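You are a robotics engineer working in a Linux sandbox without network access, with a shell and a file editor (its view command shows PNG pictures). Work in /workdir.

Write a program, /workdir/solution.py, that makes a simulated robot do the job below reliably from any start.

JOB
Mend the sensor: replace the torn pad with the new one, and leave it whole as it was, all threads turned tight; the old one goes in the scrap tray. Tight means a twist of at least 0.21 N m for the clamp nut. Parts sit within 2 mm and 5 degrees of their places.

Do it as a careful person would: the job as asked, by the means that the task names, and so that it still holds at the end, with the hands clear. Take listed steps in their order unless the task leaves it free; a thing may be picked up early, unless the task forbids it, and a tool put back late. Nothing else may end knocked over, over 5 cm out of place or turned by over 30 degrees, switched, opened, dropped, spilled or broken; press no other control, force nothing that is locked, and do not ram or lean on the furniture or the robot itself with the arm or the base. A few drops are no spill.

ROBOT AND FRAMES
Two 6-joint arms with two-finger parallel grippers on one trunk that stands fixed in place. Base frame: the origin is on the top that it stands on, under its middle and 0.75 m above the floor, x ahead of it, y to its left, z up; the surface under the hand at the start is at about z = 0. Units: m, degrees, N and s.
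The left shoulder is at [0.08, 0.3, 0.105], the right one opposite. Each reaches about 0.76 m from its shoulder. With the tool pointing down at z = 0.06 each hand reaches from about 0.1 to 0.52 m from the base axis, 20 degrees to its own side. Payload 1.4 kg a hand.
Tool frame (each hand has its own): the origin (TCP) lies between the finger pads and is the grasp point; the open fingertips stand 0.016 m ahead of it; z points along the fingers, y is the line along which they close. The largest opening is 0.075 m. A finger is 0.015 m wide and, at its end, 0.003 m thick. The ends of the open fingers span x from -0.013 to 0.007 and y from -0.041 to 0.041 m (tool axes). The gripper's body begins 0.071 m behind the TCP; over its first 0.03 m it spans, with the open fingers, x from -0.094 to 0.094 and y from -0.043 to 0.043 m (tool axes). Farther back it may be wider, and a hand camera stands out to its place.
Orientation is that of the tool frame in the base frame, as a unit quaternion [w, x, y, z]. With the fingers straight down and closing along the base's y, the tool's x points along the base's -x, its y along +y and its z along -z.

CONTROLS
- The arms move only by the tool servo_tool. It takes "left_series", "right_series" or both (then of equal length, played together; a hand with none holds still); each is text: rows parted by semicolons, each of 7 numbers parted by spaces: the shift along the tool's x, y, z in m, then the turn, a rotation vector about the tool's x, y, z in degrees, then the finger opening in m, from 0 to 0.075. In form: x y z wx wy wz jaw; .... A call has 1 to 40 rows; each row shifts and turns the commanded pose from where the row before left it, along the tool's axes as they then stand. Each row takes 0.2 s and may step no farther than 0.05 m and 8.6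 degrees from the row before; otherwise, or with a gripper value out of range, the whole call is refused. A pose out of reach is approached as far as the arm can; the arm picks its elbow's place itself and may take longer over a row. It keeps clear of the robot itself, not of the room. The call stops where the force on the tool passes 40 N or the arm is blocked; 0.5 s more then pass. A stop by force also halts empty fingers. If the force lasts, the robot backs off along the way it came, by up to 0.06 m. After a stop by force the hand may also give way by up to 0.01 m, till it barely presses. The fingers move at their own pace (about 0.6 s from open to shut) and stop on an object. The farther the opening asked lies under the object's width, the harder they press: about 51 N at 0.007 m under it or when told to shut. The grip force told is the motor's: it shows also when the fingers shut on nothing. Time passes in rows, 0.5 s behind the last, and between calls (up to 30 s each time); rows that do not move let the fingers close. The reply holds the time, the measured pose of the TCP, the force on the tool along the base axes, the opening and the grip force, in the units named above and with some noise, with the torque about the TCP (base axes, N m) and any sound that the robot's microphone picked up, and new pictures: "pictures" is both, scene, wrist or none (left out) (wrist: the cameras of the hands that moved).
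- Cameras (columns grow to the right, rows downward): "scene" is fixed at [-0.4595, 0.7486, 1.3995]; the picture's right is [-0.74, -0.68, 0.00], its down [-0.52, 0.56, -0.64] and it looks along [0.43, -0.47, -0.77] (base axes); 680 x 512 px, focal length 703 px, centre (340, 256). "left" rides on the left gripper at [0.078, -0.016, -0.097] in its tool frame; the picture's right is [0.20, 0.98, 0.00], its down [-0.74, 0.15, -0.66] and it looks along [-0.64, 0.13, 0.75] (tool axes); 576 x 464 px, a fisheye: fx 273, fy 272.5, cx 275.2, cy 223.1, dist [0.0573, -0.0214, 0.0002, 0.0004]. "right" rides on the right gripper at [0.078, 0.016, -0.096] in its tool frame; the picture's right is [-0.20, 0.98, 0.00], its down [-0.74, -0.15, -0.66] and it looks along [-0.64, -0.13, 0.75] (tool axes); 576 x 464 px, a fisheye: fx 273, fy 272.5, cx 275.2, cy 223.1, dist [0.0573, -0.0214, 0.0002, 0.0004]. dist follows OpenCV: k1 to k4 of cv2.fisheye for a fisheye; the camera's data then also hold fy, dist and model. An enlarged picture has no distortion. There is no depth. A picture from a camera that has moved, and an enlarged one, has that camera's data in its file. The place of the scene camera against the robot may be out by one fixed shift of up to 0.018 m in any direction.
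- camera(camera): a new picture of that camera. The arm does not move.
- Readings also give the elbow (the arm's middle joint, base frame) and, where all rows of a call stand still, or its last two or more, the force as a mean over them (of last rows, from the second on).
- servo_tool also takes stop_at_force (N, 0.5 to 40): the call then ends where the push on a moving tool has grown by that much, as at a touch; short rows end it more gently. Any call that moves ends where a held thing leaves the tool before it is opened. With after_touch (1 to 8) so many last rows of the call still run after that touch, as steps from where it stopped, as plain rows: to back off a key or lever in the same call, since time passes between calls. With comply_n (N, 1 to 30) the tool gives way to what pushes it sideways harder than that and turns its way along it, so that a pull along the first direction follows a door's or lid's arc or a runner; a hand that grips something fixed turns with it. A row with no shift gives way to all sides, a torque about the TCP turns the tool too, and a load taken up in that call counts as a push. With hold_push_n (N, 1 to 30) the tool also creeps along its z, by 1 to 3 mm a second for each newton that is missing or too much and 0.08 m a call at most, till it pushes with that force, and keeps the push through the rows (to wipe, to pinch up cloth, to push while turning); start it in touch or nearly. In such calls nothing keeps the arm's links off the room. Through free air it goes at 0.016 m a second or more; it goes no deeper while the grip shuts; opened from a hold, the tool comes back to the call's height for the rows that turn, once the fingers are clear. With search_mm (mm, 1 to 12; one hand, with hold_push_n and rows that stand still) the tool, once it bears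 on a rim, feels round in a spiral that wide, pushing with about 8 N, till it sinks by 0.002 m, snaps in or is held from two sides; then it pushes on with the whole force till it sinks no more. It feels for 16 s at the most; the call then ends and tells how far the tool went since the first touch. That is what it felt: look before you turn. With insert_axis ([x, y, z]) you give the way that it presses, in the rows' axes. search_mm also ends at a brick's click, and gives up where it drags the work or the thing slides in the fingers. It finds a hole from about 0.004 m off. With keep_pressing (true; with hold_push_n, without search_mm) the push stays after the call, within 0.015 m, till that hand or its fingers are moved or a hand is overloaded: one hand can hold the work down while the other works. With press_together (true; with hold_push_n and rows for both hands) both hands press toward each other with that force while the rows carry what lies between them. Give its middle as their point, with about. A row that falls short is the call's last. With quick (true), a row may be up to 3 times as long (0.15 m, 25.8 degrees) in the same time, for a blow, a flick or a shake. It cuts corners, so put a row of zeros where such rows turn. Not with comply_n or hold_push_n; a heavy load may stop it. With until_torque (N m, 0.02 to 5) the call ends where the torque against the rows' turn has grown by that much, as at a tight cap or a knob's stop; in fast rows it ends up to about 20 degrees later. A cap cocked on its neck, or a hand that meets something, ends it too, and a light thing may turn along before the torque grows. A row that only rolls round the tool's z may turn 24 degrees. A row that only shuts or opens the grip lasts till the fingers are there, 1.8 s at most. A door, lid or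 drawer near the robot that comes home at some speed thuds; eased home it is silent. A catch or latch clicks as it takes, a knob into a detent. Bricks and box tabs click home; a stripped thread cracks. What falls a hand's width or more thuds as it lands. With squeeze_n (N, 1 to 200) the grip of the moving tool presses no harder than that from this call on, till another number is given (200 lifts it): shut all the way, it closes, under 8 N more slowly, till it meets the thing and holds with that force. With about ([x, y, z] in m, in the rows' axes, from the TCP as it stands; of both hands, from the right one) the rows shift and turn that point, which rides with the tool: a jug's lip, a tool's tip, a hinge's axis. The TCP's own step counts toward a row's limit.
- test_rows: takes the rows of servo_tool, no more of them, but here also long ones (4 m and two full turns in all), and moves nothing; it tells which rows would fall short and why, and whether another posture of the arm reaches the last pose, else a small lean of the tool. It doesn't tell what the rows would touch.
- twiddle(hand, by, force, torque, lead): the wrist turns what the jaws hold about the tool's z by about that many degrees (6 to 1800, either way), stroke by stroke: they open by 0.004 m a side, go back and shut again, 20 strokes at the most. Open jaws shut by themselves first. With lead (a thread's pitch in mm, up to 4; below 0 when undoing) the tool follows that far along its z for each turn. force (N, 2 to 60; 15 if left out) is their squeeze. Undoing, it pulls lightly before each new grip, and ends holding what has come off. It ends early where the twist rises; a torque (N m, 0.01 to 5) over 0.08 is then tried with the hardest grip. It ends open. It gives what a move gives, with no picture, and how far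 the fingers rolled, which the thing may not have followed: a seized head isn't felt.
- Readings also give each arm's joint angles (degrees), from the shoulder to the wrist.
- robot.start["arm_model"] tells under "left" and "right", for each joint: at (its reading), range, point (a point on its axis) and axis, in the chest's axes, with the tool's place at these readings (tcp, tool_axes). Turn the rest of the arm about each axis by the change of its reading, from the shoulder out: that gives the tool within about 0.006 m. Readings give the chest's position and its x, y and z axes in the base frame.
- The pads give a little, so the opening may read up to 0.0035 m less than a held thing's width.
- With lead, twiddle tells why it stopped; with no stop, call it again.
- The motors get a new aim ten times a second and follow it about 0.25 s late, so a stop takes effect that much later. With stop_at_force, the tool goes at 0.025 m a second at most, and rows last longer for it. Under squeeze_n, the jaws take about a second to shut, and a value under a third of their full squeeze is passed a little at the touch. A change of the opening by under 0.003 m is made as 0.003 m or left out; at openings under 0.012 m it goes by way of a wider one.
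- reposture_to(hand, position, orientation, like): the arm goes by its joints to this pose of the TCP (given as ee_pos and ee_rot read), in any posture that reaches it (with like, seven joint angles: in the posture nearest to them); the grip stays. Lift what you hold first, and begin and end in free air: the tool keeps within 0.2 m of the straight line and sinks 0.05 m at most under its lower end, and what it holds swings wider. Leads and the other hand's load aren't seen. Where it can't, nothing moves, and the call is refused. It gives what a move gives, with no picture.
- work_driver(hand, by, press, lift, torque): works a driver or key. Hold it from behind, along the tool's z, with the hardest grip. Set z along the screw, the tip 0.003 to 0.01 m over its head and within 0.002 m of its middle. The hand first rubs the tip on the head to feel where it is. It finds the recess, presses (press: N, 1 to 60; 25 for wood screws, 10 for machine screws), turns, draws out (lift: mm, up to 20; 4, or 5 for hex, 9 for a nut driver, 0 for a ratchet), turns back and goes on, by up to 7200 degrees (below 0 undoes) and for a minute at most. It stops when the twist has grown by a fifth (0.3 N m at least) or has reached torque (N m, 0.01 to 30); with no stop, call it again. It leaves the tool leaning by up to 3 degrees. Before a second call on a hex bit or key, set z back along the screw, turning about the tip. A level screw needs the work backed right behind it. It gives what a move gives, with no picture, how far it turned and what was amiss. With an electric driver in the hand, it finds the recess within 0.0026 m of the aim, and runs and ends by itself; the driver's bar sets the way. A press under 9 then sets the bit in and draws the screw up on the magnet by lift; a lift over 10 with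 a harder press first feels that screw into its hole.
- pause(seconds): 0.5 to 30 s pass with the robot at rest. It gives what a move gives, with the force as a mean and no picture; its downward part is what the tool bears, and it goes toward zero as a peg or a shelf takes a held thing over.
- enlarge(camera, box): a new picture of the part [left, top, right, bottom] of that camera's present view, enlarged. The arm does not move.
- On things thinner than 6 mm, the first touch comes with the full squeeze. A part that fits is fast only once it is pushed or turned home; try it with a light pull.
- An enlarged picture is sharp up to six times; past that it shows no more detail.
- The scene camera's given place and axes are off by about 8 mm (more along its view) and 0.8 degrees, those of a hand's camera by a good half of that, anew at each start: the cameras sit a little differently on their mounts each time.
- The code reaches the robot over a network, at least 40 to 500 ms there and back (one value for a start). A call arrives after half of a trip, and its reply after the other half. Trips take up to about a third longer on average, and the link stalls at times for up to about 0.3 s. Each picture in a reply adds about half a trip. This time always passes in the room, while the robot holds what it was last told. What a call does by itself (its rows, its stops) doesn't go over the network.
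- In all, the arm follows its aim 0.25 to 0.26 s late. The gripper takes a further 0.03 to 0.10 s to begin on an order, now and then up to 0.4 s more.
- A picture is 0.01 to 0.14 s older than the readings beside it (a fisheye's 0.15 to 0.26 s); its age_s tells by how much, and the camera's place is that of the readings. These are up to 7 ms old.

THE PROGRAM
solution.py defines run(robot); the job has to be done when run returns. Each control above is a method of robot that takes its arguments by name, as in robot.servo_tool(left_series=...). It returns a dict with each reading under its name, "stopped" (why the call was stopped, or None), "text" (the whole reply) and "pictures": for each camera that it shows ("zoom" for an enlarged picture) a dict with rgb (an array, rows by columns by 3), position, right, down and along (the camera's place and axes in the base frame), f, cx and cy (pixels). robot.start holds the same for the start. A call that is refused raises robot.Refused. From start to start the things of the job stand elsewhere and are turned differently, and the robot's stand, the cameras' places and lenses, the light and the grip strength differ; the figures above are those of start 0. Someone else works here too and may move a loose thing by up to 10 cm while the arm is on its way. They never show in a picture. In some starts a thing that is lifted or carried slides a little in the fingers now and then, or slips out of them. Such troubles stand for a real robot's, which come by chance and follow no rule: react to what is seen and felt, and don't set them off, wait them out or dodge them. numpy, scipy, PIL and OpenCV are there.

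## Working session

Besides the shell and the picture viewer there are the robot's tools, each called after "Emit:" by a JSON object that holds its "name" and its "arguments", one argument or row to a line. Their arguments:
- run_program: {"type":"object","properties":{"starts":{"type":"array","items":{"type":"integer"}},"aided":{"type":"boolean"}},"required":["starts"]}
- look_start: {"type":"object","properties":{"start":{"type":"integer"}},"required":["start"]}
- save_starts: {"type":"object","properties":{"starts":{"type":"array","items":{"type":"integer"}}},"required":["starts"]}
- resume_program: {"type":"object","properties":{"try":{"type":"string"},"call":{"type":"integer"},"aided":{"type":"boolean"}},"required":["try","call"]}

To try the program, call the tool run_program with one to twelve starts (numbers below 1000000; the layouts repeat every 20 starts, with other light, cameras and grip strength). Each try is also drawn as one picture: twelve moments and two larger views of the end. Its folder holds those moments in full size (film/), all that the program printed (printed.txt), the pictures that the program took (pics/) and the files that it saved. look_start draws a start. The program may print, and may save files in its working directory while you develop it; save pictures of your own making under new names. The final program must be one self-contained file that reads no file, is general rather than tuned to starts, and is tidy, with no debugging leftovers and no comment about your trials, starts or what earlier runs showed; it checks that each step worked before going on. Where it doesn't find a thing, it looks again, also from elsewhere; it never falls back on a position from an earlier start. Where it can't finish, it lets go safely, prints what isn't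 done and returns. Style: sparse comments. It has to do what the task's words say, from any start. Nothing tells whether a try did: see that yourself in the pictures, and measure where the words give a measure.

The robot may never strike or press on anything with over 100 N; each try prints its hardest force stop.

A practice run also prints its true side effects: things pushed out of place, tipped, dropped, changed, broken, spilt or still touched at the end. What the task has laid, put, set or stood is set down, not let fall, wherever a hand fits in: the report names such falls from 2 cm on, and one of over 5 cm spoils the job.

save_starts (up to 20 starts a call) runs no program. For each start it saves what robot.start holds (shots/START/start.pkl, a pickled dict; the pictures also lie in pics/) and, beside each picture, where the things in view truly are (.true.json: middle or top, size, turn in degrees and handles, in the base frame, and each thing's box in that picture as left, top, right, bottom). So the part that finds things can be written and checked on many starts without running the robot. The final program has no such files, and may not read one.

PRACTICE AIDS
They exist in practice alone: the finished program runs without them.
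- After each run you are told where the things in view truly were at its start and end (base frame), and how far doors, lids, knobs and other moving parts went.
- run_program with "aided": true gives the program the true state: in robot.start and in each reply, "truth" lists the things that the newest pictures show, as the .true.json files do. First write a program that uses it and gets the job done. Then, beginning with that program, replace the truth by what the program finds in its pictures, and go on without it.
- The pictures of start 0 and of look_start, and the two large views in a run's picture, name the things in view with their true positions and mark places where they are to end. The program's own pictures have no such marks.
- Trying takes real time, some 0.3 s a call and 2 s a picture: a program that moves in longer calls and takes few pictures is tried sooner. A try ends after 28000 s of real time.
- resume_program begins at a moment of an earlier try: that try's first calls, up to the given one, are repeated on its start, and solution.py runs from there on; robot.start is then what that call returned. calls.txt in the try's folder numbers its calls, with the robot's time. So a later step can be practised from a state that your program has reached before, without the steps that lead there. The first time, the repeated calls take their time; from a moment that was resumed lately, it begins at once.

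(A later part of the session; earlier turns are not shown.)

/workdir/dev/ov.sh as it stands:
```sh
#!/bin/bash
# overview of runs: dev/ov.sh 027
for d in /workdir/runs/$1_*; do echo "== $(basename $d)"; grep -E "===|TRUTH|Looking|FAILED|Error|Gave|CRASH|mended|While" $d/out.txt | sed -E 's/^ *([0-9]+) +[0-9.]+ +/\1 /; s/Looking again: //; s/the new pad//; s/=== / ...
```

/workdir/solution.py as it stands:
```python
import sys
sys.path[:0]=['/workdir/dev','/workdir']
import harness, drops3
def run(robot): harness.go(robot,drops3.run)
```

Emit:
{"name": "run_program", "arguments": {
  "starts": [44,46,55,43],
  "aided": true
}}

```text
start 44: the program ran to its end; ended at 572 s after 269 calls; force stops 0; side effects: none; picture: runs/028_start44/film.png
truly, at the start (base frame, m): touch sensor middle [0.214, 0.164, 0.032], turned -100.0 degrees; pad middle [0.311, 0.461, 0.009], turned -9.0 degrees; clamp frame middle [0.214, 0.164, 0.052], turned -100.0 degrees; clamp nut middle [0.222, 0.21, 0.063], turned -100.0 degrees; clamp nut middle [0.206, 0.119, 0.063], turned -100.0 degrees; torn pad middle [0.214, 0.164, 0.052], turned -100.0 degrees; scrap top [0.322, -0.265, 0.004], turned -83.0 degrees; kitting board middle [0.385, 0.35, 0.004], turned -107.0 degrees; scrap tray middle [0.322, -0.265, 0.013], turned -83.0 degrees; small white box middle [0.531, 0.451, 0.034], turned -90.0 degrees; violet test lamp middle [0.486, -0.486, 0.042], turned 142.0 degrees; test lamp switch middle [0.467, -0.511, 0.03], turned to 7.0 degrees (shut -7.0, open 7.0); leaflet middle [0.539, -0.023, 0.133], turned -95.0 degrees; tracker power switch middle [0.495, -0.65, 0.051], turned to -7.0 degrees (shut -7.0, open 7.0); log key middle [0.495, -0.7, 0.048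], slid to -0.0 (shut 0.0, open 0.005)
truly, at the end (base frame, m): touch sensor middle [0.214, 0.164, 0.032], turned -100.0 degrees; pad middle [0.169, 0.008, 0.009], turned -149.0 degrees; clamp frame middle [0.214, 0.164, 0.052], turned -100.0 degrees; clamp nut middle [0.222, 0.21, 0.063], turned -100.0 degrees; clamp nut middle [0.206, 0.119, 0.063], turned -100.0 degrees; torn pad middle [0.214, 0.164, 0.052], turned -100.0 degrees; scrap top [0.322, -0.265, 0.004], turned -83.0 degrees; grey lead middle [0.126, -0.594, 0.011]; scrap tray middle [0.322, -0.265, 0.013], turned -83.0 degrees; kitting board middle [0.385, 0.35, 0.004], turned -107.0 degrees; grey plug middle [0.028, -0.57, 0.015], turned -90.0 degrees; grey plug middle [0.028, -0.618, 0.015], turned -90.0 degrees; yellow lead middle [0.125, -0.688, 0.011]; violet test lamp middle [0.486, -0.486, 0.042], turned 142.0 degrees; yellow plug middle [0.028, -0.664, 0.015], turned -90.0 degrees; kitting board middle [0.095, -0.735, 0.004], turned -90.0 degrees
truly, parts that move: test lamp switch turns from -7 (shut) to 7 (open) degrees: 7 at the start, 7 to 7 on the way, 7 at the end; tracker power switch turns from -7 (shut) to 7 (open) degrees: -7 at the start, -7 to -7 on the way, -7 at the end; log key slides from 0 (shut) to 5 (open) mm: -0 at the start, -0 to -0 on the way, -0 at the end; table scale tare button slides from 0 (shut) to 2 (open) mm: -0 at the start, -0 to -0 on the way, -0 at the end; calibration key slides from 0 (shut) to 5 (open) mm: -0 at the start, -0 to -0 on the way, -0 at the end

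start 46: the program ran to its end; ended at 792 s after 224 calls; force stops 0; side effects: none; picture: runs/028_start46/film.png
truly, at the start (base frame, m): touch sensor middle [0.319, -0.09, 0.032], turned -130.0 degrees; pad middle [0.415, 0.252, 0.017], turned -113.0 degrees; clamp frame middle [0.319, -0.09, 0.052], turned -130.0 degrees; clamp nut middle [0.349, -0.054, 0.063], turned -130.0 degrees; clamp nut middle [0.29, -0.125, 0.063], turned -130.0 degrees; torn pad middle [0.319, -0.09, 0.052], turned -130.0 degrees; scrap top [0.319, -0.322, 0.004], turned -66.0 degrees; scrap tray middle [0.319, -0.322, 0.013], turned -66.0 degrees; kitting board middle [0.384, 0.197, 0.004], turned -79.0 degrees; small white box middle [0.531, 0.351, 0.034], turned -90.0 degrees; leaflet middle [0.547, -0.122, 0.133], turned -85.0 degrees; violet test lamp middle [0.486, -0.586, 0.042], turned 142.0 degrees; test lamp switch middle [0.467, -0.611, 0.03], turned to 7.0 degrees (shut -7.0, open 7.0); table scale tare button middle [0.244, 0.62, 0.019], slid to -0.0 (shut 0.0, open 0.002); table scale middle [0.33, 0.675, 0.009], turned -90.0 degrees; mailer box lid middle [0.79, -0.147, 0.075], turned to -0.0 degrees (shut 0.0, open 125.0)
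truly, at the end (base frame, m): touch sensor middle [0.319, -0.09, 0.032], turned -130.0 degrees; clamp frame middle [0.319, -0.09, 0.052], turned -130.0 degrees; clamp nut middle [0.349, -0.054, 0.063], turned -130.0 degrees; clamp nut middle [0.29, -0.125, 0.063], turned -130.0 degrees; torn pad middle [0.319, -0.09, 0.052], turned -130.0 degrees; scrap top [0.319, -0.322, 0.004], turned -66.0 degrees; scrap tray middle [0.319, -0.322, 0.013], turned -66.0 degrees; table scale tare button middle [0.244, 0.62, 0.019], slid to -0.0 (shut 0.0, open 0.002); grey lead middle [0.126, -0.694, 0.011]; table scale middle [0.33, 0.675, 0.009], turned -90.0 degrees; grey plug middle [0.028, -0.67, 0.015], turned -90.0 degrees; kitting board middle [0.384, 0.197, 0.004], turned -80.0 degrees; test lamp switch middle [0.467, -0.611, 0.03], turned to 7.0 degrees (shut -7.0, open 7.0); violet test lamp middle [0.486, -0.586, 0.042], turned 142.0 degrees; small white box middle [0.531, 0.351, 0.034], turned -90.0 degrees; grey plug middle [0.028, -0.718, 0.015], turned -90.0 degrees
truly, parts that move: test lamp switch turns from -7 (shut) to 7 (open) degrees: 7 at the start, 7 to 7 on the way, 7 at the end; table scale tare button slides from 0 (shut) to 2 (open) mm: -0 at the start, -0 to -0 on the way, -0 at the end; mailer box lid turns from 0 (shut) to 125 (open) degrees: -0 at the start, -0 to -0 on the way, -0 at the end; tracker power switch turns from -7 (shut) to 7 (open) degrees: -7 at the start, -7 to -7 on the way, -7 at the end; log key slides from 0 (shut) to 5 (open) mm: -0 at the start, -0 to -0 on the way, -0 at the end

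start 55: the program ran to its end; ended at 257 s after 128 calls; force stops 0; side effects: none; picture: runs/028_start55/film.png
truly, at the start (base frame, m): touch sensor middle [0.235, 0.011, 0.032], turned -65.0 degrees; pad middle [0.287, 0.405, 0.016], turned -14.0 degrees; clamp frame middle [0.235, 0.012, 0.052], turned -65.0 degrees; clamp nut middle [0.216, 0.053, 0.063], turned -65.0 degrees; clamp nut middle [0.254, -0.03, 0.063], turned -65.0 degrees; torn pad middle [0.235, 0.011, 0.052], turned -65.0 degrees; scrap top [0.325, -0.217, 0.004], turned -103.0 degrees; scrap tray middle [0.325, -0.217, 0.013], turned -103.0 degrees; kitting board middle [0.254, 0.312, 0.004], turned -68.0 degrees; leaflet middle [0.494, 0.122, 0.133], turned -92.0 degrees; small white box middle [0.481, 0.451, 0.034], turned -90.0 degrees; violet test lamp middle [0.436, -0.486, 0.042], turned 142.0 degrees; test lamp switch middle [0.417, -0.511, 0.03], turned to 7.0 degrees (shut -7.0, open 7.0); tracker power switch middle [0.445, -0.65, 0.051], turned to -7.0 degrees (shut -7.0, open 7.0); blue marker box middle [0.665, -0.57, 0.034], turned -102.0 degrees; log key middle [0.445, -0.7, 0.048], slid to -0.0 (shut 0.0, open 0.005)
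truly, at the end (base frame, m): touch sensor middle [0.235, 0.011, 0.032], turned -65.0 degrees; pad middle [0.088, 0.055, 0.009], turned 94.0 degrees; clamp frame middle [0.235, 0.012, 0.052], turned -65.0 degrees; clamp nut middle [0.216, 0.053, 0.063], turned -65.0 degrees; clamp nut middle [0.254, -0.03, 0.063], turned -65.0 degrees; torn pad middle [0.235, 0.011, 0.052], turned -65.0 degrees; scrap top [0.325, -0.217, 0.004], turned -103.0 degrees; kitting board middle [0.254, 0.312, 0.004], turned -68.0 degrees; grey lead middle [0.076, -0.594, 0.011]; test lamp switch middle [0.417, -0.511, 0.03], turned to 7.0 degrees (shut -7.0, open 7.0); violet test lamp middle [0.436, -0.486, 0.042], turned 142.0 degrees; small white box middle [0.481, 0.451, 0.034], turned -90.0 degrees; scrap tray middle [0.325, -0.217, 0.013], turned -103.0 degrees; grey plug middle [-0.022, -0.57, 0.015], turned -90.0 degrees; yellow lead middle [0.075, -0.688, 0.011]; grey plug middle [-0.022, -0.618, 0.015], turned -90.0 degrees
truly, parts that move: test lamp switch turns from -7 (shut) to 7 (open) degrees: 7 at the start, 7 to 7 on the way, 7 at the end; tracker power switch turns from -7 (shut) to 7 (open) degrees: -7 at the start, -7 to -7 on the way, -7 at the end; log key slides from 0 (shut) to 5 (open) mm: -0 at the start, -0 to -0 on the way, -0 at the end; table scale tare button slides from 0 (shut) to 2 (open) mm: -0 at the start, -0 to -0 on the way, -0 at the end; calibration key slides from 0 (shut) to 5 (open) mm: -0 at the start, -0 to -0 on the way, -0 at the end; record key slides from 0 (shut) to 5 (open) mm: -0 at the start, -0 to -0 on the way, -0 at the end

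start 43: the program ran to its end; ended at 563 s after 283 calls; force stops 0; side effects: none; picture: runs/028_start43/film.png
truly, at the start (base frame, m): touch sensor middle [0.319, 0.085, 0.032], turned -88.0 degrees; pad middle [0.311, 0.324, 0.017], turned -92.0 degrees; clamp frame middle [0.319, 0.085, 0.052], turned -88.0 degrees; clamp nut middle [0.318, 0.131, 0.063], turned -88.0 degrees; clamp nut middle [0.321, 0.039, 0.063], turned -88.0 degrees; torn pad middle [0.319, 0.085, 0.052], turned -88.0 degrees; scrap top [0.326, -0.178, 0.004], turned -121.0 degrees; kitting board middle [0.356, 0.302, 0.004], turned -78.0 degrees; scrap tray middle [0.326, -0.178, 0.013], turned -121.0 degrees; small white box middle [0.531, 0.451, 0.034], turned -90.0 degrees; violet test lamp middle [0.486, -0.486, 0.042], turned 142.0 degrees; test lamp switch middle [0.467, -0.511, 0.03], turned to 7.0 degrees (shut -7.0, open 7.0); leaflet middle [0.558, 0.095, 0.133], turned -90.0 degrees; tracker power switch middle [0.495, -0.65, 0.051], turned to -7.0 degrees (shut -7.0, open 7.0); log key middle [0.495, -0.7, 0.048], slid to -0.0 (shut 0.0, open 0.005)
truly, at the end (base frame, m): touch sensor middle [0.319, 0.085, 0.032], turned -88.0 degrees; pad middle [0.191, -0.008, 0.009], turned 124.0 degrees; clamp frame middle [0.319, 0.085, 0.052], turned -88.0 degrees; clamp nut middle [0.318, 0.131, 0.063], turned -88.0 degrees; clamp nut middle [0.321, 0.039, 0.063], turned -88.0 degrees; torn pad middle [0.319, 0.085, 0.052], turned -88.0 degrees; scrap top [0.326, -0.178, 0.004], turned -121.0 degrees; grey lead middle [0.126, -0.594, 0.011]; test lamp switch middle [0.467, -0.511, 0.03], turned to 7.0 degrees (shut -7.0, open 7.0); kitting board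 middle [0.356, 0.303, 0.004], turned -78.0 degrees; violet test lamp middle [0.486, -0.486, 0.042], turned 142.0 degrees; scrap tray middle [0.326, -0.178, 0.013], turned -121.0 degrees; grey plug middle [0.028, -0.57, 0.015], turned -90.0 degrees; yellow lead middle [0.125, -0.688, 0.011]; grey plug middle [0.028, -0.618, 0.015], turned -90.0 degrees; tracker power switch middle [0.495, -0.65, 0.051], turned to -7.0 degrees (shut -7.0, open 7.0)
truly, parts that move: test lamp switch turns from -7 (shut) to 7 (open) degrees: 7 at the start, 7 to 7 on the way, 7 at the end; tracker power switch turns from -7 (shut) to 7 (open) degrees: -7 at the start, -7 to -7 on the way, -7 at the end; log key slides from 0 (shut) to 5 (open) mm: -0 at the start, -0 to -0 on the way, -0 at the end; table scale tare button slides from 0 (shut) to 2 (open) mm: -0 at the start, -0 to -0 on the way, -0 at the end; calibration key slides from 0 (shut) to 5 (open) mm: -0 at the start, -0 to -0 on the way, -0 at the end
```

```bash
cd /workdir; dev/ov.sh 028
```

```text
== 028_start43
39 DROP 0;44 TRUTH [([0.377, 0.214, 0.013], 168)]; lost;164 RECOVERED in 283 s ;165 TRUTH [([0.184, 0.021, 0.009], 0)];173 DROP 1;179 TRUTH [([0.255, 0.036, 0.02], 22)];222 RECOVERED in 64 s ;223 TRUTH [([0.191, -0.014, 0.009], 0)];230 DROP 2;236 TRUTH [([0.255, 0.106, 0.021], 23)];278 RECOVERED in 62 s ;279 TRUTH [([0.191, -0.008, 0.009], 0)];
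== 028_start44
39 DROP 0;45 TRUTH [([0.289, 0.237, 0.02], 43)]; lost;128 RECOVERED in 272 s ;129 TRUTH [([0.17, 0.006, 0.009], 0)];138 DROP 1;143 TRUTH [([0.278, 0.177, 0.022], 28)];184 RECOVERED in 52 s ;185 TRUTH [([0.235, 0.319, 0.009], 0)];194 DROP 2;199 TRUTH [([0.266, 0.085, 0.019], 38)]; lost; lost;264 RECOVERED in 107 s ;265 TRUTH [([0.169, 0.008, 0.009], 0)];
== 028_start46
34 DROP 0;40 TRUTH [([0.301, 0.053, 0.009], 180)];FAILED:  is nowhere to be seen;221 TRUTH [];
== 028_start55
 lost;46 DROP 0;52 TRUTH [([0.292, 0.044, 0.019], 34)];96 RECOVERED in 67 s ;97 TRUTH [([0.354, 0.126, 0.009], 0)];106 DROP 1;112 TRUTH [([0.088, 0.055, 0.009], 180)];FAILED:  is out of reach;125 TRUTH [([0.088, 0.055, 0.009], 180)];
```

```bash
cd /workdir && ls && wc -l src/*.py && cat dev/build.sh && cat dev/stub.sh && ls runs | tail -30
```

```text
__pycache__
dev
pics
runs
shots
sol.py
solution.py
src
src_v1
src_v2
src_v3
src_v4
src_v5
src_v6
start0
  109 src/10_geometry.py
  245 src/20_vision.py
   76 src/30_models.py
  168 src/35_search.py
  292 src/40_hand.py
  338 src/50_things.py
  683 src/60_job.py
 1911 total
#!/bin/bash
cat /workdir/src/[0-9]*.py > /workdir/sol.py
#!/bin/bash
# stub.sh MODULE [RUN CALL]
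A=""; [ -n "$2" ] && A=",'$2',$3"
cat > /workdir/solution.py <<F
import sys
sys.path[:0]=['/workdir/dev','/workdir']
import harness, $1
def run(robot): harness.go(robot,$1.run$A)
F
023_start58
024_start48
025_start0
025_start41
025_start43
025_start44
025_start46
025_start52
025_start55
025_start9
026_start100
026_start101
026_start102
026_start103
026_start104
026_start105
026_start106
026_start107
026_start108
026_start109
026_start110
026_start111
027_start43
027_start44
027_start46
027_start55
028_start43
028_start44
028_start46
028_start55
```

```bash
cd /workdir && cat src/10_geometry.py src/20_vision.py src/30_models.py
```

```text
"""Replace the torn gel pad of the touch sensor.

The hand cameras are matched against edge models of the parts; the same matches calibrate
the arms. Lengths are in metres, except the dimensions of prisms and outlines (mm).
"""
from collections import Counter, deque
from functools import lru_cache
from itertools import product

import cv2
import numpy as np
from scipy.ndimage import gaussian_filter1d
from scipy.optimize import least_squares
from scipy.spatial import cKDTree
from scipy.spatial.transform import Rotation

MM = 1e-3
DEG = np.pi / 180


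class Failed(Exception):
    """A step cannot be carried out."""


class Retry(Exception):
    """A step went wrong in a way that looking again can mend."""


# ---------------------------------------------------------------- poses

def pose(p=(0, 0, 0), R=None, yaw=0.0):
    T = np.eye(4)
    c, s = np.cos(yaw * DEG), np.sin(yaw * DEG)
    T[:3, :3] = [[c, -s, 0], [s, c, 0], [0, 0, 1]] if R is None else R
    T[:3, 3] = p
    return T


def inv(T):
    return pose(-T[:3, :3].T @ T[:3, 3], T[:3, :3].T)


def apply(T, P):
    return np.asarray(P) @ T[:3, :3].T + T[:3, 3]


def twist(x):
    return pose(x[:3], cv2.Rodrigues(np.array(x[3:], float))[0])


def untwist(T):
    return np.r_[T[:3, 3], Rotation.from_matrix(T[:3, :3]).as_rotvec()]


def difference(A, B):
    """Shift and turn from B to A, in the outer frame's axes."""
    return np.r_[A[:3, 3] - B[:3, 3], untwist(A @ inv(B))[3:]]


def gap_between(A, B):
    """One length for how much two poses differ."""
    return np.linalg.norm(difference(A, B) * [1, 1, 0.5, 0.07, 0.07, 0.07])


def displaced(T, x):
    return pose(T[:3, 3] + x[:3], twist(x)[:3, :3] @ T[:3, :3])


def lifted(T, dz):
    return pose((0, 0, dz)) @ T


def pitched(angle):
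    return twist([0, 0, 0, 0, angle * DEG, 0])


def yaw_of(T):
    return np.arctan2(T[1, 0] - T[0, 1], T[0, 0] + T[1, 1]) / DEG


def tilt_of(T):
    return np.arccos(np.clip(T[2, 2], -1.0, 1.0)) / DEG


def way_round(T, like):
    """T, or T turned by half a turn, whichever is more like another pose."""
    return T if like is None or T[:3, 0] @ like[:3, 0] > 0 else T @ pose(yaw=180)


def wrap(angle, period=360.0):
    return (angle + period / 2) % period - period / 2


def unit(v):
    return v / (np.linalg.norm(v, axis=-1, keepdims=True) + 1e-12)


DOWN = pose(R=np.diag([-1.0, 1.0, -1.0]))


def downward(p, yaw):
    """Tool pose with the fingers down and the camera on the side opposite to yaw."""
    return pose(p, yaw=yaw) @ DOWN


def heading(T):
    return yaw_of(T @ DOWN)


# ---------------------------------------------------------------- pictures and edge matching

ANY, BLUE, NOT_BLUE, DARK, LIGHT = range(5)


class Picture:
    def __init__(self, data):
        self.rgb = np.asarray(data['rgb'], np.float32)
        self.size = np.array(self.rgb.shape[1::-1])
        self.f = np.array([data['f'], data.get('fy', data['f'])])
        self.c = np.array([data['cx'], data['cy']]) - 0.5
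        self.poly = [*data['dist'][::-1], 1] if data.get('model') == 'fisheye' else None
        axes = np.array([data['right'], data['down'], data['along']]).T
        self.given = pose(data['position'], Rotation.from_matrix(axes).as_matrix())
        self.pose = self.given
        self.blocked, self.screens = np.zeros(self.rgb.shape[:2], np.uint8), []

    def project(self, P):
        if self.poly is None:
            return P[..., :2] / np.maximum(P[..., 2:], 1e-4) * self.f + self.c
        r = np.linalg.norm(P[..., :2], axis=-1, keepdims=True) + 1e-12
        a = np.arctan2(r, P[..., 2:])
        return P[..., :2] / r * a * np.polyval(self.poly, a * a) * self.f + self.c

    def sample(self, uv):
        grid = uv.astype(np.float32).reshape(uv.shape[0], -1, 2)
        out = cv2.remap(self.rgb, grid, None, cv2.INTER_LINEAR, borderMode=cv2.BORDER_REPLICATE)
        return out.reshape(*uv.shape[:-1], 3)

    def sees(self, P):
        uv = self.project(P)
        inside = ((uv > 3) & (uv < self.size - 4)).all(-1)
        inside &= P[..., 2] > 0.42 * np.linalg.norm(P, axis=-1)
        ij = np.clip(uv, 0, self.size - 1).astype(int)
        return inside & (self.blocked[ij[..., 1], ij[..., 0]] == 0)

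    def block(self, P, margin=3):
        """Mask the convex hull of points given in the camera's frame."""
        uv = np.clip(self.project(P[P[:, 2] > 0.005]), -5000, 5000)
        hull = cv2.convexHull(uv.round().astype(np.int32))
        cv2.fillConvexPoly(self.blocked, hull, 1)
        cv2.polylines(self.blocked, [hull], True, 1, 2 * margin)


class Prism:
    """Upright prism whose outline is a rounded rectangle."""

    def __init__(self, length, width, radius, bottom, top, at=(0, 0)):
        self.half = np.array([length, width]) * MM / 2
        self.radius, self.bottom, self.top = radius * MM, bottom * MM, top * MM
        self.at = np.array(at) * MM

    def outline(self, step):
        points, normals, core = [], [], self.half - self.radius
        for k, corner in enumerate([(1, 1), (-1, 1), (-1, -1), (1, -1)]):
            n = max(int(self.radius * np.pi / 2 / step), 0 if core.max() > 1e-6 else 4)
            a = (k + (np.arange(n) + 0.5) / max(n, 1)) * np.pi / 2
            arc = np.c_[np.cos(a), np.sin(a)]
            out = np.round([np.cos((k + 1) * np.pi / 2), np.sin((k + 1) * np.pi / 2)])
            along = np.array([-out[1], out[0]]) * core
            n = int(2 * np.linalg.norm(along) / step)
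            side = np.outer((np.arange(n) + 0.5) / max(n, 1) * 2 - 1, along)
            points += [core * corner + self.radius * arc, out * self.half + side]
            normals += [arc, np.tile(out, (n, 1))]
        return np.vstack(points) + self.at, np.vstack(normals)

    def distance(self, xy):
        q = abs(xy - self.at) - self.half + self.radius
        return np.linalg.norm(np.maximum(q, 0), axis=-1) + np.minimum(q.max(-1), 0) - self.radius

    def hides(self, P, eye, grow):
        d = eye - P
        t = (np.array([self.bottom, self.top]) - P[:, 2:]) / np.where(abs(d[:, 2:]) < 1e-9, 1e-9, d[:, 2:])
        t = np.clip(np.sort(t, 1), 0, 1)
        steps = t[:, :1] + (t[:, 1:] - t[:, :1]) * np.linspace(0, 1, 12)
        gap = self.distance(P[:, None, :2] + steps[..., None] * d[:, None, :2]).min(1)
        return (t[:, 1] > t[:, 0] + 1e-4) & (gap < grow)

    def corners(self):
        xy = self.outline(4 * MM)[0]
        return np.vstack([np.c_[xy, np.full(len(xy), z)] for z in (self.bottom, self.top)])


def disc(diameter, bottom, top, at=(0, 0)):
    return Prism(diameter, diameter, diameter / 2, bottom, top, at)


class Rim:
    """Edge of a prism: its 'top', the 'far' or 'near' half of that, its 'foot', or the 'face' that is in view.

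    kind tells how the inside of the outline differs from the outside.
    """

    def __init__(self, prism, part, kind, weight=1.0, step=2.0):
        self.prism, self.part, self.kind, self.weight = prism, part, kind, weight
        self.xy, self.out = prism.outline(step * MM)

    def samples(self, eye):
        near = ((eye[:2] - self.xy) * self.out).sum(1) > 0
        grazing = 0.15 * np.linalg.norm(eye[:2] - self.prism.at)
        above, below = eye[2] > self.prism.top + grazing, eye[2] < self.prism.bottom - grazing
        keep = {'top': near | above, 'foot': near | below, 'far': ~near, 'near': near,
                'face': np.full(len(near), above or below)}[self.part]
        low = self.part == 'foot' or self.part == 'face' and below
        z = np.full(keep.sum(), self.prism.bottom if low else self.prism.top)
        out = np.c_[self.out[keep], 0 * z]
        return np.c_[self.xy[keep], z], np.cross([0, 0, 1], out), out


class Flank:
    """The two upright outlines of a cylinder."""

    def __init__(self, prism, kind, weight=1.0, step=1.5):
        self.prism, self.kind, self.weight = prism, kind, weight
        self.z = np.arange(prism.bottom + MM, prism.top - 0.5 * MM, step * MM)

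    def samples(self, eye):
        toward = eye[:2] - self.prism.at
        c = min(self.prism.radius / (np.linalg.norm(toward) + 1e-9), 1.0)
        z = self.z if c < 0.7 else self.z[:0]
        a = np.arctan2(toward[1], toward[0]) + np.repeat([-1, 1], len(z)) * np.arccos(c)
        out = np.c_[np.cos(a), np.sin(a), 0 * a]
        P = np.c_[self.prism.at + self.prism.radius * out[:, :2], np.tile(z, 2)]
        return P, np.tile([0.0, 0.0, 1.0], (len(P), 1)), out


class Line:
    """Polyline with a fixed outward direction."""
    prism = None

    def __init__(self, corners, out, kind, weight=1.0, step=1.0):
        corners = np.array(corners, float)
        s = np.r_[0, np.cumsum(np.linalg.norm(np.diff(corners, axis=0), axis=1))]
        t = np.arange(0, s[-1], step)
        P = np.array([np.interp(t, s, c) for c in corners.T]).T * MM
        self.data = (P[1:] + P[:-1]) / 2, unit(np.diff(P, axis=0)), np.tile(out, (len(P) - 1, 1))
        self.kind, self.weight = kind, weight

    def samples(self, eye):
        return self.data


class Model:
    def __init__(self, edges, solids=()):
        self.edges, self.solids = list(edges), list(solids)

    def __add__(self, other):
        return Model(self.edges + other.edges, self.solids + other.solids)

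    def samples(self, eye):
        """Rows of point, tangent, outward direction, kind, weight and edge number."""
        rows = []
        for i, edge in enumerate(self.edges):
            P, tangent, out = edge.samples(eye)
            keep = np.ones(len(P), bool)
            for solid in self.solids:
                if solid is not edge.prism and len(P) and solid.top > min(P[:, 2].min(), eye[2]) + 0.2 * MM:
                    keep &= ~solid.hides(P, eye, 0.4 * MM)
            rows.append(np.c_[P, tangent, out, np.tile([edge.kind, edge.weight, i], (len(P), 1))][keep])
        return np.vstack(rows)

    def visible(self, picture, T):
        rows = self.samples(inv(T)[:3, 3])
        for camera, prism in picture.screens:
            rows = rows[~prism.hides(apply(camera @ T, rows[:, :3]), camera[:3, 3], 2 * MM)]
        return rows[picture.sees(apply(T, rows[:, :3]))]

    def rate(self, rows, good):
        return np.average(good, weights=rows[:, 10])


class Box(Model):
    def rate(self, rows, good):
        """Each side has to show, or any corner would pass for the box."""
        sides = [good[rows[:, 6:8] @ way > 0.8] for way in ((1, 0), (0, 1), (-1, 0), (0, -1))]
        return min(super().rate(rows, good), *((side.sum() + 3) / (len(side) + 5) + 0.2 for side in sides))


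def edge_candidates(picture, rows, T, reach):
    """Offsets and strengths of the three best edges across each projected sample."""
    P = rows[:, :3]
    uv = picture.project(apply(T, P))
    t = unit(picture.project(apply(T, P + 1e-4 * rows[:, 3:6])) - uv)
    n = np.c_[t[:, 1], -t[:, 0]]
    outward = picture.project(apply(T, P + 1e-4 * rows[:, 6:9])) - uv
    n *= np.where((outward * n).sum(1, keepdims=True) < 0, -1, 1)
    s = np.arange(-reach - 4, reach + 4.01, 0.5)
    grid = s[:, None, None] * n[:, None, None] + np.arange(-2, 3)[:, None] * t[:, None, None]
    profile = picture.sample(uv[:, None, None] + grid).mean(2)
    slope = 2 * gaussian_filter1d(profile, 1.6, axis=1, order=1, mode='nearest')
    light, blue = slope @ [0.3, 0.55, 0.15], (slope[..., 2] - slope[..., 0]) / 2
    size = np.hypot(light, blue)
    kind = rows[:, 9:10]
    r = np.select([kind == BLUE, kind == NOT_BLUE, kind == DARK, kind == LIGHT],
                  [np.minimum(size, -3 * blue), np.minimum(size, 3 * blue), light, -light], size)
    r = r / np.sqrt(gaussian_filter1d(profile.mean(-1), 3, axis=1) / 100 + 0.1)
    before, mid, after = r[:, 6:-8], r[:, 7:-7], r[:, 8:-6]
    peak = np.where((mid > before) & (mid >= after) & (mid > np.clip(2 * np.median(abs(r)), 0.9, 1.5)), mid, 0)
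    best = np.arange(len(r))[:, None], np.argsort(-peak, 1)[:, :3]
    bend = np.minimum(before[best] - 2 * mid[best] + after[best], -1e-6)
    return uv, n, s[7:-7][best[1]] + 0.25 * (before - after)[best] / bend * (peak[best] > 0), peak[best]


class Match:
    """A model fitted to a picture. T is its pose in the camera's frame."""

    def __init__(self, picture, model, T, spread, reaches=(12, 6, 3, 2)):
        self.picture, self.model = picture, model
        self.T, self.quality, self.count = T, 0.0, 0
        self.rows, self.good = np.zeros((0, 12)), np.zeros(0, bool)
        prior = np.diag(np.array(spread, float) ** -2)
        for reach in reaches:
            rows = model.visible(picture, self.T)
            if len(rows) < 12:
                self.quality = 0.0
                return
            uv, n, offset, strength = edge_candidates(picture, rows, self.T, reach)
            merit = strength / (strength.max(1, keepdims=True) + 1e-6) * np.minimum(strength / 6, 1)
            P, each = rows[:, :3], np.arange(len(rows))
            for scale in np.maximum(reach * np.array([1, 0.7, 0.5, 0.35, 0.25]), 0.6):
                at = picture.project(apply(self.T, P))
                shift = np.array([((picture.project(apply(self.T, P + d)) - at) * n).sum(1)
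                                  for d in np.eye(3) * 1e-5]).T / 1e-5
                J = np.c_[shift, np.cross(P, shift)]
                miss = offset - ((at - uv) * n).sum(1, keepdims=True)
                likely = merit / (1 + (miss / scale) ** 2) ** 2
                pick = each, likely.argmax(1)
                w = likely[pick] * rows[:, 10] / (2 * scale) ** 2
                H = J.T @ (J * w[:, None]) + prior
                pull = J.T @ (w * miss[pick]) - prior @ untwist(inv(T) @ self.T)
                self.T = self.T @ twist(np.linalg.solve(H, pull))
            self.rows = rows
            self.good = (abs(miss[pick]) < max(1.2, reach / 3)) & (strength[pick] > 0)
            self.quality, self.count = model.rate(rows, self.good), int(self.good.sum())

    @property
    def score(self):
        """The quality, discounted where few edges are in view."""
        return self.quality * self.rows[:, 10].sum() / (self.rows[:, 10].sum() + 20)


def spread(across, up, tilt, turn):
    return [across * MM, across * MM, up * MM, tilt * DEG, tilt * DEG, turn * DEG]


# ---------------------------------------------------------------- shapes (mm)

STUD_X, THREAD_TURNS, THREAD_PITCH = 46.0, 6.0, 1.0
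POCKET_FLOOR, BODY_TOP, FRAME_TOP, THREAD_TOP, STUD_TOP = 43.0, 47.5, 55.5, 61.5, 64.5
FRAME_HEIGHT, NUT_BOSS, NUT_HEIGHT, FLANGE, PAD_HEIGHT, TRAY_FLOOR = 8.0, 4.6, 15.0, 3.7, 18.0, 4.0
DOTS, DOT_PITCH, DOT_RADIUS = np.array([9, 7]), np.array([4.0, 3.688]), 0.6
TIP = 16.0

PLATE = Prism(159.7, 109.7, 2, 0, 14)
BODY = Prism(119.9, 47.9, 1.5, 16.6, 46.7)


@lru_cache
def frame_model(z=0.0, weight=1.0, holes=True):
    slab = Prism(119.9, 53.9, 3, z, z + FRAME_HEIGHT - 0.5)
    edges = [Rim(slab, 'far', BLUE, weight), Rim(slab, 'foot', BLUE, weight)]
    edges.append(Rim(Prism(119.4, 53.4, 3, z, z + FRAME_HEIGHT - 0.2), 'near', BLUE, weight / 2))
    edges.append(Rim(Prism(41.6, 31.4, 0, z, z + FRAME_HEIGHT), 'near', NOT_BLUE, weight))
    if holes:
        edges += [Rim(disc(7.4, z, z + FRAME_HEIGHT, (x, 0)), 'top', ANY, step=1) for x in (-STUD_X, STUD_X)]
    return Model(edges, [slab])


@lru_cache
def nut_model(z=0.0, x=0.0):
    knob, boss = disc(27.35, z + NUT_BOSS, z + NUT_HEIGHT, (x, 0)), disc(14.9, z - 0.3, z + NUT_BOSS, (x, 0))
    edges = [Rim(disc(6.4, z - 0.3, z + NUT_HEIGHT, (x, 0)), 'face', ANY, step=1), Rim(boss, 'foot', ANY, 0.5, 1.5)]
    edges += [Rim(knob, part, ANY, 0.5, 1.5) for part in ('top', 'foot', 'face')]
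    edges += [Flank(knob, ANY, 0.5), Flank(disc(16, z, z + NUT_BOSS, (x, 0)), ANY, 0.5, 1)]
    return Model(edges, [knob, boss])


@lru_cache
def pad_model():
    flange, gel = Prism(50, 40, 0, 0, FLANGE), Prism(39.5, 29.5, 3, FLANGE, PAD_HEIGHT - 0.5)
    edges = [Rim(flange, part, ANY, 0.7) for part in ('top', 'foot')] + [Rim(gel, 'top', ANY, 0.7)]
    return Box(edges, [flange, gel])


@lru_cache
def stud_model(z, x):
    shank = disc(6, z, STUD_TOP - 1.5, (x, 0))
    return Model([Flank(shank, ANY, step=1), Rim(disc(4, z, STUD_TOP, (x, 0)), 'top', ANY, step=0.7)], [shank])


@lru_cache
def base_model(bare):
    edges = [Rim(PLATE, 'far', DARK, step=3), Rim(Prism(157, 107.3, 2, 0, 15.2), 'near', LIGHT, 0.5, 3)]
    edges += [Rim(disc(6.3, 15, 16.4, (x, y)), 'top', ANY, step=1) for x in (-68, 68) for y in (-42, 42)]
    edges.append(Rim(BODY, 'foot', DARK, 0.5))
    if bare:
        edges.append(Rim(BODY, 'far', DARK))
    return Model(edges, [BODY])


# A finger's outline as the hand camera sees it: x, distance from its gripping face, z.
FINGER_FRONT = [(7, 2.6, 14.8), (7, 3.3, 13), (7, 3.9, 10.2), (7, 4.5, 7.2), (7, 5.3, 2.2), (7, 6.35, -3),
                (7, 7.25, -8), (7, 8.2, -12.8), (7, 9.95, -17.2), (7, 13.1, -25.2), (7, 16.2, -32.5)]
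FINGER_BACK = [(5.9, 0.2, 15.6), (4.3, 0.2, 16), (-3.1, 0.2, 16), (-6.3, 0.2, 14), (-8.6, 0.2, 11.1),
               (-13.5, 0.15, 5.4), (-18.3, 0.3, 0), (-23.1, 0.6, -5.4), (-27.8, 0.95, -10.9)]
FINGER_HULL = FINGER_FRONT + FINGER_BACK + [(7, 0, 16), (7, 24, -50), (7, 24, -72), (7, 0, -72), (-40, 0, -25),
                                            (-55, 0, -43), (-75, 0, -66), (-75, 24, -72)]
GRIPPER_HULL = [(x, y, z) for x in (-94, 8) for y in (-60, 60) for z in (-60, -140)]
WRIST = np.array([(x, y, z) for y in np.linspace(-43, 43, 5)
                  for x, z in [(-135, -120), (-115, -95)] + [(x, -71) for x in np.linspace(-94, 94, 9)]]) * MM


def on_finger(points, side, width):
    return np.array(points, float) * [1, side, 1] + [0, side * width / MM / 2, 0]


def finger_model(width):
    return Model(Line(on_finger(outline, side, width), (0, side * out, 0), DARK)
                 for side in (-1, 1) for outline, out in ((FINGER_FRONT, 1), (FINGER_BACK, -1)))
```

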